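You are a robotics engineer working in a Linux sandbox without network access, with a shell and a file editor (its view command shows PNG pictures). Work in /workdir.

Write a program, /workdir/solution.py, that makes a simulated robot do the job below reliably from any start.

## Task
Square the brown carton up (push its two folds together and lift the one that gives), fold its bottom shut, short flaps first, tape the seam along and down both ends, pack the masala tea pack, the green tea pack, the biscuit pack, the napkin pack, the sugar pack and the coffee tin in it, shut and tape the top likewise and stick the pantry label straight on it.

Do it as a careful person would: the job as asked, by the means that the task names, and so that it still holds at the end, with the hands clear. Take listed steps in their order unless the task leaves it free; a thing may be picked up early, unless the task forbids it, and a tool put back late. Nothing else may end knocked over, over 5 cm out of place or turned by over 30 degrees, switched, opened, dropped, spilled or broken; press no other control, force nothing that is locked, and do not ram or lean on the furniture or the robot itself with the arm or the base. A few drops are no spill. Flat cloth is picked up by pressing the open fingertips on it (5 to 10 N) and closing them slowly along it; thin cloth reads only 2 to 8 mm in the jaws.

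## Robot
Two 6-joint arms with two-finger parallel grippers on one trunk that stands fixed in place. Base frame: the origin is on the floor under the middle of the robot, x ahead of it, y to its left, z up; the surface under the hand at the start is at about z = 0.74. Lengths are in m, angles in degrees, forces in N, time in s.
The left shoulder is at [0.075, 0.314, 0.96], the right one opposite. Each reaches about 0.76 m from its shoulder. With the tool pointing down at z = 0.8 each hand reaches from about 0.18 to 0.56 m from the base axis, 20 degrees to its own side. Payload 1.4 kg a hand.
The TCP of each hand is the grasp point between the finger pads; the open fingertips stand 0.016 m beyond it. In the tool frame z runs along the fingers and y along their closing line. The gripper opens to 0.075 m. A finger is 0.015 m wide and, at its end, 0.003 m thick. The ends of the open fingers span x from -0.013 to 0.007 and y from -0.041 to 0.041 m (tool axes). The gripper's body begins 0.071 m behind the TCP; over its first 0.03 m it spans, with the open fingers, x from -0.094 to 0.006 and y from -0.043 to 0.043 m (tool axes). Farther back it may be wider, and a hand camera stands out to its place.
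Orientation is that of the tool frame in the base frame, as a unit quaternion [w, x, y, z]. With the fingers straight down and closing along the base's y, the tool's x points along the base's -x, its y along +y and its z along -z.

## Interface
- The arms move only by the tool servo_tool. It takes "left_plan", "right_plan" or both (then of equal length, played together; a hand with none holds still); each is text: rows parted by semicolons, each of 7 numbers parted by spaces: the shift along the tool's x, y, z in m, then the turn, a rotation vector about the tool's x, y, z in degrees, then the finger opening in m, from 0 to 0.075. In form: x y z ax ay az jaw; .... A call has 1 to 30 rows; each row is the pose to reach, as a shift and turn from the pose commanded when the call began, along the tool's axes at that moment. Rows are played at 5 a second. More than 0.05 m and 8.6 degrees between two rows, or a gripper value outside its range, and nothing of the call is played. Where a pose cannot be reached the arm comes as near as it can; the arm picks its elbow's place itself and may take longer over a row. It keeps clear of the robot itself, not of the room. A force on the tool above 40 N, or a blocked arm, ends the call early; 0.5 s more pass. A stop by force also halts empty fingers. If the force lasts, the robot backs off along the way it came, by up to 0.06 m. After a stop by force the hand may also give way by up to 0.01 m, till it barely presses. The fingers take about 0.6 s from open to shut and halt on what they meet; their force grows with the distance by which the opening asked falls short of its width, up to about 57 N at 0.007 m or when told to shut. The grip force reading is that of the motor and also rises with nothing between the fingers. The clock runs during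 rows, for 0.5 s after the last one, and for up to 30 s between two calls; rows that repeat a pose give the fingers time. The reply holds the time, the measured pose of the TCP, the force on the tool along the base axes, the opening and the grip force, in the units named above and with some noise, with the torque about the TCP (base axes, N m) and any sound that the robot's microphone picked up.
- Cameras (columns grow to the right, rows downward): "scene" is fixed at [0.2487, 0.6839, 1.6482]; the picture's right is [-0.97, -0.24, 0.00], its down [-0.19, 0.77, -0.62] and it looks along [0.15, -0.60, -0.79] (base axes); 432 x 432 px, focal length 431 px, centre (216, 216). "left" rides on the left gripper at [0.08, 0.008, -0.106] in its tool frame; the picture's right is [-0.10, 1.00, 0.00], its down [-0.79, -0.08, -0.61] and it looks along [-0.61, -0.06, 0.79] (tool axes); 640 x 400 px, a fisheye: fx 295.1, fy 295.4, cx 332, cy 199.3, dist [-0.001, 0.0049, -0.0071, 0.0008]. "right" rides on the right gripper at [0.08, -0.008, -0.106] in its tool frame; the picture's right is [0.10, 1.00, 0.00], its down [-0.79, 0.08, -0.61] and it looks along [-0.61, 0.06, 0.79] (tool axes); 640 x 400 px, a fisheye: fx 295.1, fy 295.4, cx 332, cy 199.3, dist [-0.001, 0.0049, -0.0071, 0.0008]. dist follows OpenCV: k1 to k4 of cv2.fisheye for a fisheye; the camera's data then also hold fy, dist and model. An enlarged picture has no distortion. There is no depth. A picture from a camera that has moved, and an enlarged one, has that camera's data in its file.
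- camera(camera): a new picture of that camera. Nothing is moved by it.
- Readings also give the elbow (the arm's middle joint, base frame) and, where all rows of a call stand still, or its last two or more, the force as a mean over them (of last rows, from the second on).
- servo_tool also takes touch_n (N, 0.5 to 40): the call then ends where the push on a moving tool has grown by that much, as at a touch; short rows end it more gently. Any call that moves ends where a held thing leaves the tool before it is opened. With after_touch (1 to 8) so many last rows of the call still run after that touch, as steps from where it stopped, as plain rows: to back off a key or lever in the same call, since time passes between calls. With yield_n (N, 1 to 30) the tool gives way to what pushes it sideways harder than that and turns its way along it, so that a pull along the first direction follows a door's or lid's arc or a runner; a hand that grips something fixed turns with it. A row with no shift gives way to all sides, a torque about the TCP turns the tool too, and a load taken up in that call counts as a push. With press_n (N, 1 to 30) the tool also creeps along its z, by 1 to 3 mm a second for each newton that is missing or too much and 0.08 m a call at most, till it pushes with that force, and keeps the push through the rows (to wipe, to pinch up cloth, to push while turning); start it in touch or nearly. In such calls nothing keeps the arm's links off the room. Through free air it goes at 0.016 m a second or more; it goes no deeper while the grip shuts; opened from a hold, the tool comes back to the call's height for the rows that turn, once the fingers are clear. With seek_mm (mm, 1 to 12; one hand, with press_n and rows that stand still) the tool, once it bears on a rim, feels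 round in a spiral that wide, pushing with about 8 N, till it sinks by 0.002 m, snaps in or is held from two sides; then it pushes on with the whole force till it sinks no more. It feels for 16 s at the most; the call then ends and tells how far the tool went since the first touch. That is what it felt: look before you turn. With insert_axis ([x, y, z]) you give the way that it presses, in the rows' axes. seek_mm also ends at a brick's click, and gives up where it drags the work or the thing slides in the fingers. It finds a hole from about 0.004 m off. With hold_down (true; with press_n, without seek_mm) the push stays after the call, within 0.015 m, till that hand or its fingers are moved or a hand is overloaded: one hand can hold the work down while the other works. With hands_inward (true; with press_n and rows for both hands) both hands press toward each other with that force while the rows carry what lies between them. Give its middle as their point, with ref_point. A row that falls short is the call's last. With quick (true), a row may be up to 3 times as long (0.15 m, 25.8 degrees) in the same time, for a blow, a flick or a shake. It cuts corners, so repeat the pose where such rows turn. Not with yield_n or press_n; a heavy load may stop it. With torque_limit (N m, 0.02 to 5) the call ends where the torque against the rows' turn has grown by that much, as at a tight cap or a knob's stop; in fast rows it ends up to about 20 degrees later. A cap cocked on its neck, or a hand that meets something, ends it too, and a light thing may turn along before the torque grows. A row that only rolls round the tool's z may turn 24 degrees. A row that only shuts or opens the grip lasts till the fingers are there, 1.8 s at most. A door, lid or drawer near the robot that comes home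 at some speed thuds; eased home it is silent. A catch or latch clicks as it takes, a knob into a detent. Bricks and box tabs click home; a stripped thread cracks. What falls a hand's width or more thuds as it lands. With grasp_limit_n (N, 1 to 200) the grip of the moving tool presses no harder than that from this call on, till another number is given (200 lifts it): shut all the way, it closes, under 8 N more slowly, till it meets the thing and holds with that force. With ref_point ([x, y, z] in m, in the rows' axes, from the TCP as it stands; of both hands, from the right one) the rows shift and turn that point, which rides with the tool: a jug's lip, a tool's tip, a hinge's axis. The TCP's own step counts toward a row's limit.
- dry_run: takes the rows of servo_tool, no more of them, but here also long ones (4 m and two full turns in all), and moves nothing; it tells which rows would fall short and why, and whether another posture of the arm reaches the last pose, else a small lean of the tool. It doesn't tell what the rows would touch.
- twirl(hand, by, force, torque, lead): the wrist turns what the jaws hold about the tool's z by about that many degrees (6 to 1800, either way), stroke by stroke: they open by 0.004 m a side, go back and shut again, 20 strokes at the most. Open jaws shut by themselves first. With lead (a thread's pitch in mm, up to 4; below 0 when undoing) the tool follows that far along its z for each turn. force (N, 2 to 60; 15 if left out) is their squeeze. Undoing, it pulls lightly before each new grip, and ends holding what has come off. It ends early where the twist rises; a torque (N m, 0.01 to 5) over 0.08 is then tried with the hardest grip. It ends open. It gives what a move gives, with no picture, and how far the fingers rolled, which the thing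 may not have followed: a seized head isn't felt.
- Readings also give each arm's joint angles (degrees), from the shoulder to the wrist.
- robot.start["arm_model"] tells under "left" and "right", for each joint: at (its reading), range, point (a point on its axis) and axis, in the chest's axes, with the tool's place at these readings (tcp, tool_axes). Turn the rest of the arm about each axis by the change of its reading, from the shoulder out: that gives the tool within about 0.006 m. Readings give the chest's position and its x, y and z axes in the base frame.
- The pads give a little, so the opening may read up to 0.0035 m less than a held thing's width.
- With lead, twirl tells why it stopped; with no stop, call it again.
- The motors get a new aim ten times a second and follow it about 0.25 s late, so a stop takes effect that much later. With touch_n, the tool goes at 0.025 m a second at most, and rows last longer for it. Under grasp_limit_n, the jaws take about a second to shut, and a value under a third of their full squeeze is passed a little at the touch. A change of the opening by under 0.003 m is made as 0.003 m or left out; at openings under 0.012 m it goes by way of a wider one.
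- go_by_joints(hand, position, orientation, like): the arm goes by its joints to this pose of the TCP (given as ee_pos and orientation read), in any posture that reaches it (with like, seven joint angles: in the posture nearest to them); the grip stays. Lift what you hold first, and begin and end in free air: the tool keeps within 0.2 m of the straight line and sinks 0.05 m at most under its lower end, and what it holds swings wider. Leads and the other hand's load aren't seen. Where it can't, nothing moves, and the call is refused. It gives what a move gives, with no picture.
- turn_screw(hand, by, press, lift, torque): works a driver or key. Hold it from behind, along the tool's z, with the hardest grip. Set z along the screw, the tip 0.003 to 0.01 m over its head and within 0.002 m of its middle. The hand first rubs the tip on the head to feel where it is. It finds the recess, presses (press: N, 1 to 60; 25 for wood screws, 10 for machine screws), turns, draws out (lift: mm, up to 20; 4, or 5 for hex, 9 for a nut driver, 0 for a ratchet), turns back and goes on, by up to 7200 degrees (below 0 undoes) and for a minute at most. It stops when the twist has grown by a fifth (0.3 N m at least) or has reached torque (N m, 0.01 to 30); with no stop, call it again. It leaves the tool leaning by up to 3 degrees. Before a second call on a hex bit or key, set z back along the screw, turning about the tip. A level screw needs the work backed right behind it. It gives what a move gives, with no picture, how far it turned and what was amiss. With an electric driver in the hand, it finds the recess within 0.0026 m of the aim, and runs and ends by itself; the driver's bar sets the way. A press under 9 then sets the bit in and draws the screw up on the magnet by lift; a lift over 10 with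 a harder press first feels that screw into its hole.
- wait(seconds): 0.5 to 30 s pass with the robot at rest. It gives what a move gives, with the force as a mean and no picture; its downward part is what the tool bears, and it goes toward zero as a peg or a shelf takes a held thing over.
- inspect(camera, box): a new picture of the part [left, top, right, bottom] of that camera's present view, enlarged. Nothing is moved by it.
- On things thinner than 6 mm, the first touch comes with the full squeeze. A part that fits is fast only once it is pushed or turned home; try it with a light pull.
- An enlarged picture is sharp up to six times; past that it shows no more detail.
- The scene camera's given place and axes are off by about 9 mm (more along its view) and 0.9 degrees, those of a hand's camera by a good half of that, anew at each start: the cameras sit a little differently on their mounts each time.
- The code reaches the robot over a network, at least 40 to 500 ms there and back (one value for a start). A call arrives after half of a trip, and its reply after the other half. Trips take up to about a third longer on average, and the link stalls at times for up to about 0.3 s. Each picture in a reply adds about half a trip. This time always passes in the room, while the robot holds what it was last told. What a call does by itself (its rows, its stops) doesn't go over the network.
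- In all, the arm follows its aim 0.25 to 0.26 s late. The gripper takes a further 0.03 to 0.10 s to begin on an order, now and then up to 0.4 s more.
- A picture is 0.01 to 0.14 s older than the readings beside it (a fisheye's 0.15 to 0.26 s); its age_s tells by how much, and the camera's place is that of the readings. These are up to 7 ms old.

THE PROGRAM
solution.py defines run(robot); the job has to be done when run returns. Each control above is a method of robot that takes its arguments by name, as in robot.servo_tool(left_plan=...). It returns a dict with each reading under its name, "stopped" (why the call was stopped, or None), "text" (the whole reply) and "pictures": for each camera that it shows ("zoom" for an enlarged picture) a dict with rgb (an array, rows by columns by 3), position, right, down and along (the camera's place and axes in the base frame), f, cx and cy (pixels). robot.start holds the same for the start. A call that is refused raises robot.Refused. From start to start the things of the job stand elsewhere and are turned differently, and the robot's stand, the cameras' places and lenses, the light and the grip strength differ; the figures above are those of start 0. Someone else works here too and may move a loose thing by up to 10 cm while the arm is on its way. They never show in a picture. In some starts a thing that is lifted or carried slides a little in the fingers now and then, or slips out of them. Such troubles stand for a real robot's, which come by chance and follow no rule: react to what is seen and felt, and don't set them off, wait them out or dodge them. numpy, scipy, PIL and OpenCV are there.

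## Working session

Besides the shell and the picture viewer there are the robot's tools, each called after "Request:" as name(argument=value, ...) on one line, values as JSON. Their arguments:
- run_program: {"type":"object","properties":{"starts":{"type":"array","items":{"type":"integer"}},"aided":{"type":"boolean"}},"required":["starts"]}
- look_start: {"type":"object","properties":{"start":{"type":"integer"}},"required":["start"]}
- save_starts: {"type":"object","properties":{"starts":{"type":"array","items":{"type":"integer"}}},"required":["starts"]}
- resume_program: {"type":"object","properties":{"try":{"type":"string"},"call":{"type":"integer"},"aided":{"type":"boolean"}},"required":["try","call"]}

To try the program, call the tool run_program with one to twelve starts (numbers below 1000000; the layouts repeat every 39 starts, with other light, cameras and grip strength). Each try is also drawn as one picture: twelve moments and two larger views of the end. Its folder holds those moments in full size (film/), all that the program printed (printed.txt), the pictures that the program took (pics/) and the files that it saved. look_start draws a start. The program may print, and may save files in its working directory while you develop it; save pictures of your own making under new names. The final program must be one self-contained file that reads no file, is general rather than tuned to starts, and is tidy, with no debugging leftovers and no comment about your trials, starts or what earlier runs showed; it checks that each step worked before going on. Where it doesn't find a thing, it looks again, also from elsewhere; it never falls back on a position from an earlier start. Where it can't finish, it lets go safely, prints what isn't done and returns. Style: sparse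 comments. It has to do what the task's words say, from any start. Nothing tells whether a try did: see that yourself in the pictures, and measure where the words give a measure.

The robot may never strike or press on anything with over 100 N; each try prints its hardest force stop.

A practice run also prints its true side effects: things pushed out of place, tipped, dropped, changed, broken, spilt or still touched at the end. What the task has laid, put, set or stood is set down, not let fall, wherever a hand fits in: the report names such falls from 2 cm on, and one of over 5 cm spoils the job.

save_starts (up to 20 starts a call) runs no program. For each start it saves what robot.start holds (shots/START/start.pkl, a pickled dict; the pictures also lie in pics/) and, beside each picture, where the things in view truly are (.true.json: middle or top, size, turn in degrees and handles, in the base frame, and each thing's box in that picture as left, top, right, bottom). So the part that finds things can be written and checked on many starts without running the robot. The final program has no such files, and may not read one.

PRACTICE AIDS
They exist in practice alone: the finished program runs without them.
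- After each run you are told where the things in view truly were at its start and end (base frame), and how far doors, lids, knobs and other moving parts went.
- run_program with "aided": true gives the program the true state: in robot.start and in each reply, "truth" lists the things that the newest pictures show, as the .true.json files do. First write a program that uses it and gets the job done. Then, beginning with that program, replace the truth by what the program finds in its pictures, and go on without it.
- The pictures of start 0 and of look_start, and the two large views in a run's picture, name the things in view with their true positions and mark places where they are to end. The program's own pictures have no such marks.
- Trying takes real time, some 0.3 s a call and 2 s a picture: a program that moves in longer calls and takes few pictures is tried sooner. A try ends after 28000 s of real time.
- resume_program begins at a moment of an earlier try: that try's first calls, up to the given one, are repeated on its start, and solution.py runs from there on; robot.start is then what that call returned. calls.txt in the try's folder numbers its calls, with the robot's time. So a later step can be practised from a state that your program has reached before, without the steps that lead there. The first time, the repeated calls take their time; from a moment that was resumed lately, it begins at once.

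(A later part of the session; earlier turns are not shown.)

View /tmp/m.png

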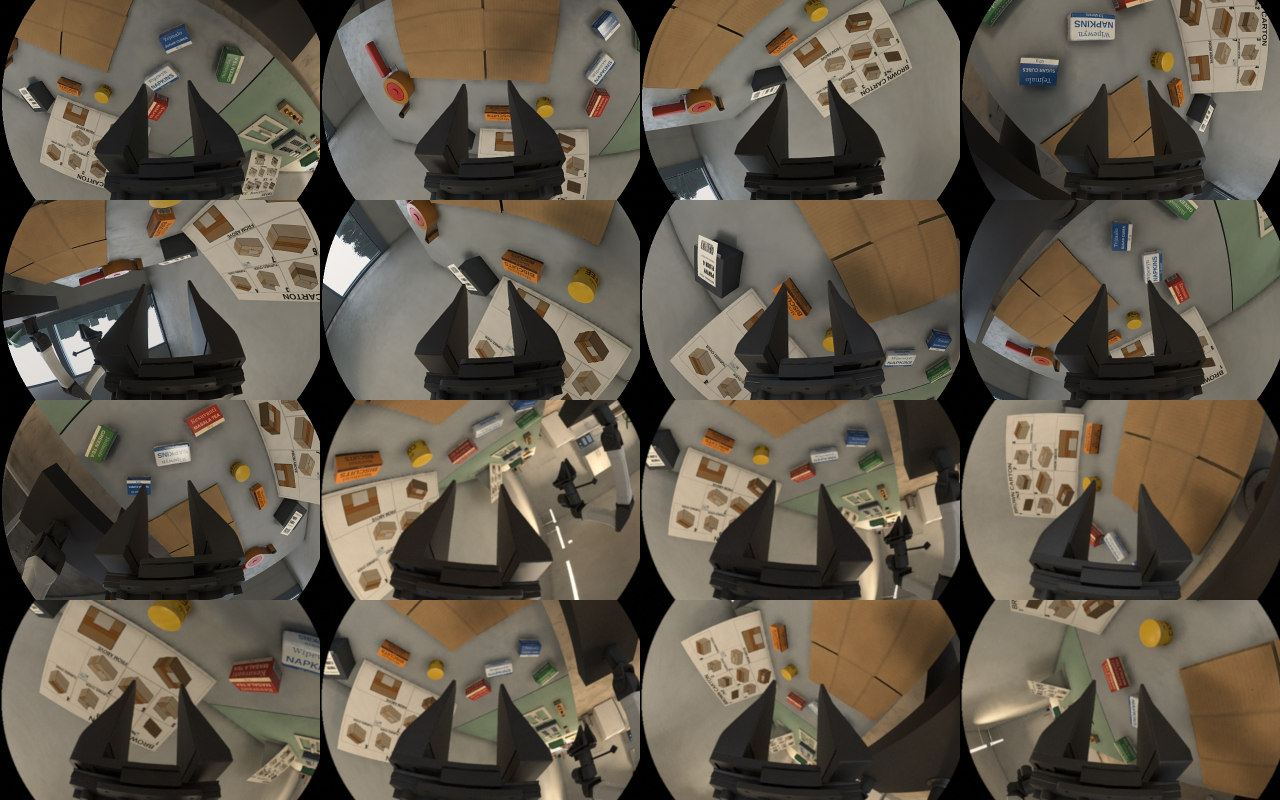

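```bash
cd /workdir && ls && ls runs | tail -5
```

```text
__pycache__
exp
mk.sh
pics
runs
shots
solution.py
src
start0
tools
070_start26
071_start26
072_start26
073_start26
073_start3
```

```bash
cd /workdir && cat src/a_base.py src/b_motion.py src/c_view.py
```

```text
import math

import cv2
import numpy as np
from scipy.optimize import least_squares
from scipy.spatial.transform import Rotation

TABLE = 0.74
OPEN = 0.075
HANDS = ('left', 'right')
X, Y, Z = np.eye(3)


def vec(*a):
    return np.array(a, float)


def unit(v):
    return np.asarray(v, float) / np.linalg.norm(v)


def cross(a, b):
    return vec(a[1] * b[2] - a[2] * b[1], a[2] * b[0] - a[0] * b[2], a[0] * b[1] - a[1] * b[0])


def sind(a):
    return math.sin(math.radians(a))


def cosd(a):
    return math.cos(math.radians(a))


def rot(axis, degrees):
    return Rotation.from_rotvec(unit(axis) * math.radians(degrees)).as_matrix()


def rotvec(R):
    return Rotation.from_matrix(R).as_rotvec()


def from_rotvec(w):
    return Rotation.from_rotvec(w).as_matrix()


def angle(Ra, Rb):
    return math.degrees(np.linalg.norm(rotvec(Ra.T @ Rb)))


def frame(z, x=None, y=None):
    """Axes with the given z and, as nearly as possible, the given x or y."""
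    z = unit(z)
    y = unit(cross(z, x)) if y is None else unit(y - z * (z @ y))
    return np.column_stack([cross(y, z), y, z])


def wrap(a, period=360.0):
    return (a + period / 2) % period - period / 2


class Pose:
    def __init__(self, p, R=None):
        self.p = np.array(p, float)
        self.R = np.eye(3) if R is None else np.array(R, float)

    def __matmul__(self, other):
        if isinstance(other, Pose):
            return Pose(self.p + self.R @ other.p, self.R @ other.R)
        return np.asarray(other, float) @ self.R.T + self.p

    def inv(self):
        return Pose(-self.R.T @ self.p, self.R.T)

    def shifted(self, d):
        return Pose(self.p + d, self.R)

    def toward(self, other, t):
        return Pose(self.p + t * (other.p - self.p), self.R @ from_rotvec(t * rotvec(self.R.T @ other.R)))

    def __repr__(self):
        return f'{np.round(self.p, 4).tolist()} x{np.round(self.R[:, 0], 2).tolist()} z{np.round(self.R[:, 2], 2).tolist()}'


class Arm:
    """Closed-form inverse kinematics, with the lengths taken from the robot's own arm model."""
    USED = [0, 1, 3, 4, 5, 6]
    STIFFNESS = vec(80, 80, 80, 10, 10, 10)

    def __init__(self, model, chest):
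        q = np.array(model['at'], float)[self.USED]
        self.lo, self.hi = np.array(model['range'], float)[self.USED].T
        p = np.array(model['point'], float)[self.USED] + chest
        a = np.array([unit(model['axis'][i]) for i in self.USED])
        tool = Pose(np.array(model['tcp']) + chest, frame(model['tool_axes'][2], x=model['tool_axes'][0]))
        wrist = p[4] + a[4] * ((p[5] - p[4]) @ a[4])
        self.side = -np.sign(a[0][2])
        self.base = vec(p[0][0], p[0][1], p[1][2])
        self.offset = np.linalg.norm(p[1] - self.base)
        self.upper, self.fore, self.link = (np.linalg.norm(d) for d in (p[2] - p[1], p[3] - p[2], wrist - p[3]))
        self.wrist = tool.inv() @ wrist
        self.crook = q[1] + q[2] - math.degrees(math.acos((p[3] - p[2])[2] / self.fore))

    def solve(self, pose):
        """Joint angles for a pose and their least distance from the limits (below 0: out of reach)."""
        w = pose @ self.wrist - self.base
        heading = math.atan2(w[1], w[0])
        c, s = math.cos(heading), math.sin(heading)
        x, _, z = (pose.R.T @ np.array([[c, -s, 0], [s, c, 0], [0, 0, 1]]))
        pitch = math.atan2(z[0], z[2]) % (2 * math.pi)
        yaw = math.asin(max(-1.0, min(1.0, z[1])))
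        b = vec(-math.cos(pitch), 0, math.sin(pitch))
        roll = math.atan2(cross(x, -b) @ z, -x @ b)
        r = math.hypot(w[0], w[1]) - self.offset - self.link * math.sin(pitch)
        h = w[2] - self.link * math.cos(pitch)
        k = (r * r + h * h - self.upper ** 2 - self.fore ** 2) / (2 * self.upper * self.fore)
        bend = math.acos(max(-1.0, min(1.0, k)))
        lift = math.atan2(r, h) - math.atan2(self.fore * math.sin(bend), self.upper + self.fore * math.cos(bend))
        q = np.degrees([-self.side * heading, lift, bend, pitch - lift - bend, self.side * yaw, self.side * roll])
        q += (0, 0, self.crook, -self.crook, 90, 0)
        return q, min((q - self.lo).min(), (self.hi - q).min(), 150 * (0.985 - k))

    def margin(self, *poses):
        return min(self.solve(p)[1] for p in poses)

    def nearest(self, pose):
        q, margin = self.solve(pose)
        return pose if margin > 1.5 else self.chain(np.clip(q, self.lo + vec(1.5, 1.5, 22, 1.5, 1.5, 1.5), self.hi - 1.5))[0]

    def chain(self, q):
        """The tool's pose, the joints' places and their axes."""
        heading, lift, bend, wrist, yaw, roll = np.radians(q - (0, 0, self.crook, -self.crook, 90, 0))
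        heading, yaw, roll = -self.side * heading, self.side * yaw, self.side * roll
        r, n = vec(math.cos(heading), math.sin(heading), 0), vec(-math.sin(heading), math.cos(heading), 0)
        points = [self.base, self.base + self.offset * r]
        for pitch, length in ((lift, self.upper), (lift + bend, self.fore), (lift + bend + wrist, self.link)):
            a = math.sin(pitch) * r + math.cos(pitch) * Z
            points.append(points[-1] + length * a)
        b = cross(a, n)
        z = math.cos(yaw) * a + math.sin(yaw) * n
        R = frame(z, x=math.sin(roll) * cross(z, b) - math.cos(roll) * b)
        axes = [-self.side * Z, n, n, n, self.side * b, -self.side * z]
        return Pose(points[-1] - R @ self.wrist, R), np.array(points + points[-1:]), np.array(axes)

    def forward(self, q):
        """The tool's pose and the Jacobian (6 x 6, per radian, about the TCP)."""
        pose, points, axes = self.chain(q)
        return pose, np.vstack([np.cross(axes, pose.p - points).T, axes.T])

    def give(self, pose, direction):
        """How far the TCP yields for each newton in this direction."""
        J = self.forward(self.solve(pose)[0])[1][:3]
        return np.linalg.norm(J @ (direction @ J / self.STIFFNESS))

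    def balls(self, q, shape):
        """Balls (x, y, z, radius) that cover the hand of this shape and the arm from the elbow on."""
        pose, points, _ = self.chain(q)
        links = np.vstack([np.linspace(points[2], points[3], 6), np.linspace(points[3], points[4], 3)[1:]])
        return np.vstack([np.c_[pose @ shape[:, :3], shape[:, 3]], np.c_[links, np.full(len(links), 0.042)]])

    def braced(self, pose, loads):
        """The command under which the soft joints rest at this pose with these (point, force) loads on the hand."""
        q = self.solve(pose)[0]
        reached, J = self.forward(q)
        torque = sum(J.T @ np.r_[f, cross(p - pose.p, f)] for p, f in loads)
        bend = torque / self.STIFFNESS
        bend *= min(1.0, 0.08 / (np.linalg.norm(J[:3] @ bend) + 1e-9))
        return self.chain(q - np.degrees(bend))[0] @ reached.inv() @ pose


def finger_points(jaw):
    rows = [(0.016, -0.013, 0.003), (0.004, -0.022, 0.004), (-0.008, -0.033, 0.006), (-0.021, -0.045, 0.009),
            (-0.035, -0.060, 0.014), (-0.053, -0.100, 0.030)]
    return np.array([(x, s * (jaw / 2 + t * w), z) for z, back, t in rows for s in (1, -1)
                     for x, w in ((0.007, 1), ((0.007 + back) / 2, 1), (back, 0.4 if z < 0.01 else 1))])


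def hand_shape(jaw):
    """Balls (x, y, z, radius) in the tool frame: fingers, rails, motor and camera."""
    fingers = finger_points(jaw)
    rails = [(x, y, -0.075, 0.016) for x in (-0.085, -0.06, -0.035, -0.009) for y in (-0.034, 0, 0.034)]
    motor = [(-0.044, 0, z, 0.032) for z in (-0.11, -0.14, -0.17, -0.195)]
    camera = [(0.02, 0, -0.115, 0.012), (0.05, 0, -0.125, 0.012), (0.085, 0, -0.12, 0.022)]
    return np.vstack([np.c_[fingers, np.zeros(len(fingers))], rails, motor, camera])


def gap(balls, boxes):
    """The least distance from balls to boxes, each given as (pose, half sizes)."""
    if not boxes:
        return 1.0
    p, R, half = (np.array(a) for a in zip(*[(pose.p, pose.R, size) for pose, size in boxes]))
    d = np.abs((balls[None, :, :3] - p[:, None]) @ R) - half[:, None]
    return (np.linalg.norm(np.maximum(d, 0), axis=2) + np.minimum(d.max(2), 0) - balls[:, 3]).min()


def gap_between(a, b):
    return (np.linalg.norm(a[:, None, :3] - b[None, :, :3], axis=2) - a[:, 3:] - b[:, 3]).min()


FRAME = [(Pose([0.5, 0, TABLE - 0.1]), vec(0.45, 1, 0.1)), (Pose([0.0, 0, 0.872]), vec(0.158, 0.45, 0.023)),
         (Pose([-0.04, 0, 1.3]), vec(0.03, 0.04, 0.5))] + [(Pose([0.06, y, 0.95]), vec(0.05, 0.05, 0.06)) for y in (0.3, -0.3)]


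class Failed(Exception):
    pass


class Rig:
    """Both arms: keeps the commanded poses and turns waypoints into rows."""

    def __init__(self, robot):
        self.robot = robot
        self.last, self.ended = robot.start, None
        chest = np.array(robot.start['chest position'])
        self.arm = {h: Arm(robot.start['arm_model'][h], chest) for h in HANDS}
        self.cmd = {h: self.pose(h) for h in HANDS}
        self.jaw = {h: min(OPEN, self.width(h)) for h in HANDS}
        self.load = {h: None for h in HANDS}
        self.feel()

    def feel(self):
        self.balls = {h: self.arm[h].balls(self.joints(h), self.shape(h)) for h in HANDS}

    def pose(self, hand):
        w, x, y, z = self.last[hand + '_orientation']
        return Pose(self.last[hand + '_ee_pos'], Rotation.from_quat([x, y, z, w]).as_matrix())

    def joints(self, hand):
        return np.array(self.last[hand + '_joint angles'], float)[Arm.USED]

    def width(self, hand):
        return self.last[hand + '_gripper_width']

    def force(self, hand):
        return np.array(self.last[hand + '_wrist_force'])

    def move(self, left=None, right=None, speed=0.15, spin=40.0, **options):
        """Each hand gets a list of waypoints: a pose, an opening, or (pose, opening). Both lists are played in step."""
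        plans = {h: p if isinstance(p, list) else [p] for h, p in (('left', left), ('right', right)) if p is not None}
        rows = {h: [] for h in plans}
        at = {h: (self.cmd[h], self.jaw[h]) for h in plans}
        for k in range(max(len(p) for p in plans.values())):
            goal, n = {}, 1
            for h, plan in plans.items():
                w = plan[k] if k < len(plan) else None
                goal[h] = at[h] if w is None else w if isinstance(w, tuple) else (w, at[h][1]) if isinstance(w, Pose) else (at[h][0], w)
                n = max(n, np.linalg.norm(goal[h][0].p - at[h][0].p) / (0.2 * min(speed, 0.24)),
                        angle(goal[h][0].R, at[h][0].R) / (0.2 * min(spin, 42.0)))
            n = math.ceil(n - 1e-6)
            for h in plans:
                (a, ja), (b, jb) = at[h], goal[h]
                rows[h] += [(self.arm[h].nearest(a.toward(b, i / n)), ja + (jb - ja) * i / n) for i in range(1, n + 1)]
            at = goal
        rows = self.smoothed(rows)
        total = len(next(iter(rows.values())))
        size = math.ceil(total / math.ceil(total / 30))
        for first in range(0, total, size):
            if self.play({h: r[first:first + size] for h, r in rows.items()}, **options):
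                break
        return self.ended

    def smoothed(self, rows):
        """Splits the steps that have grown too long where a pose was out of reach."""
        out = {h: [(self.cmd[h], None)] for h in rows}
        for step in zip(*rows.values()):
            ends = {h: (out[h][-1][0], *row) for h, row in zip(rows, step)}
            n = math.ceil(max(max(np.linalg.norm(b.p - a.p) / 0.049, angle(a.R, b.R) / 8.5, 0.1) for a, b, _ in ends.values()))
            for h, (a, b, jaw) in ends.items():
                out[h] += [(a.toward(b, i / n), jaw) for i in range(1, n + 1)]
        return {h: r[1:] for h, r in out.items()}

    def play(self, rows, **options):
        for h, part in rows.items():
            back = self.cmd[h].inv()
            steps = [(back @ pose, jaw) for pose, jaw in part]
            options[h + '_plan'] = '; '.join(
                ' '.join(f'{v:.5f}' for v in (*s.p, *np.degrees(rotvec(s.R)), min(max(jaw, 0), OPEN))) for s, jaw in steps)
        self.last = self.robot.servo_tool(**options)
        self.ended = self.last['stopped'] or next((f'{k}: {v}' for k, v in self.last.items() if 'out of reach' in k), None)
        for h, part in rows.items():
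            self.cmd[h], self.jaw[h] = part[-1]
            if self.ended:
                self.cmd[h] = self.pose(h)
        self.feel()
        return self.ended

    def shape(self, hand, jaw=None):
        own = hand_shape(self.jaw[hand] if jaw is None else jaw)
        return own if self.load[hand] is None else np.vstack([own, self.load[hand]])

    def room(self, hand, q, boxes, shape=None):
        """How far the arm at these joint angles stays from the boxes, the robot and the other arm."""
        other = HANDS[hand == 'left']
        balls = self.arm[hand].balls(q, self.shape(hand) if shape is None else shape)
        return min(gap(balls, boxes + FRAME), gap_between(balls, self.balls[other]) - 0.01)

    def travel(self, hand, goal, boxes, jaw=None, speed=0.2, spin=40.0):
        """Goes to a pose by the joints, round whatever is in the way."""
        arm, jaw = self.arm[hand], self.jaw[hand] if jaw is None else jaw
        shape = self.shape(hand, max(jaw, self.jaw[hand]))
        a, b = (np.clip(arm.solve(p)[0], arm.lo + 1, arm.hi - 1) for p in (self.cmd[hand], goal))
        ends = [self.room(hand, q, boxes, shape) - 0.003 for q in (a, b)]

        def steps(*way):
            return np.vstack([np.linspace(p, q, int(np.abs(q - p).max() / 4) + 2)[1:] for p, q in zip(way, way[1:])])

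        def short(way, limit):
            worst = 0.0
            for q in steps(*way)[::-1]:
                wanted = min(0.025, *[end + 0.0006 * np.abs(q - p).max() for end, p in zip(ends, (a, b))])
                worst = max(worst, wanted - self.room(hand, q, boxes, shape))
                if worst > limit:
                    break
            return worst

        way, worst = (a, b), short((a, b), 1.0)
        random = np.random.default_rng(0)
        for k in range(400):
            if worst <= 0:
                break
            spread = (10 + k / 10) * random.normal(size=6) + vec(0, -0.5, -0.5, 0, 0, 0) * (10 + k / 10)
            vias = [(a + b) / 2 + spread] if k % 2 else [a + spread * random.random(), b + spread * random.random()]
            trial = (a, *[np.clip(q, arm.lo + 3, arm.hi - 3) for q in vias], b)
            if all(arm.margin(arm.chain(q)[0]) > 0 and q[2] > 35 for q in trial[1:-1]) and (lack := short(trial, worst)) < worst:
                way, worst = trial, lack
        if worst > 0.02:
            raise Failed(f'no free way for the {hand} hand')
        poses = [arm.chain(q)[0] for q in steps(*way)[1:-1:2]] + [goal]
        self.move(**{hand: [(p, jaw) for p in poses]}, speed=speed, spin=spin)
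        astray = np.linalg.norm(self.pose(hand).p - goal.p) > 0.007 or angle(self.pose(hand).R, goal.R) > 2.5
        if astray and not self.ended and self.load[hand] is None:
            self.cmd[hand] = self.pose(hand)
            self.move(**{hand: goal}, speed=0.08)
        return self.ended

    def look(self, camera):
        return self.robot.camera(camera=camera)['pictures'][camera]


class View:
    """A picture and the camera that took it."""

    def __init__(self, picture):
        self.rgb = np.ascontiguousarray(picture['rgb'][..., :3])
        self.pose = Pose(picture['position'], frame(picture['along'], x=picture['right']))
        self.f = vec(picture['f'], picture.get('fy', picture['f']))
        self.c = vec(picture['cx'], picture['cy'])
        self.k = np.array(picture['dist'], float) if picture.get('model') == 'fisheye' else None

    def bend(self, t):
        s = t * t
        return t * (1 + s * (self.k[0] + s * (self.k[1] + s * (self.k[2] + s * self.k[3]))))

    def project(self, points, pose=None):
        pose = pose or self.pose
        v = (np.asarray(points, float) - pose.p) @ pose.R
        if self.k is None:
            return v[..., :2] / np.maximum(v[..., 2:], 1e-3) * self.f + self.c
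        r = np.linalg.norm(v[..., :2], axis=-1, keepdims=True) + 1e-12
        return v[..., :2] / r * self.bend(np.minimum(np.arctan2(r, v[..., 2:]), 1.5)) * self.f + self.c

    def rays(self, pixels):
        m = (np.asarray(pixels, float) - self.c) / self.f
        if self.k is None:
            v = np.concatenate([m, np.ones_like(m[..., :1])], -1)
            return v / np.linalg.norm(v, axis=-1, keepdims=True) @ self.pose.R.T
        r = np.linalg.norm(m, axis=-1, keepdims=True) + 1e-12
        t = r.copy()
        for _ in range(6):
            t += r - self.bend(t)
        return np.concatenate([m / r * np.sin(t), np.cos(t)], -1) @ self.pose.R.T

    def on_level(self, pixels, z):
        d = self.rays(pixels)
        return self.pose.p + d * ((z - self.pose.p[2]) / np.minimum(d[..., 2:], -1e-3))

    def sample(self, points, image=None):
        px = self.project(points).astype(np.float32)
        return cv2.remap(self.rgb if image is None else image, px[..., 0], px[..., 1], cv2.INTER_LINEAR)
```

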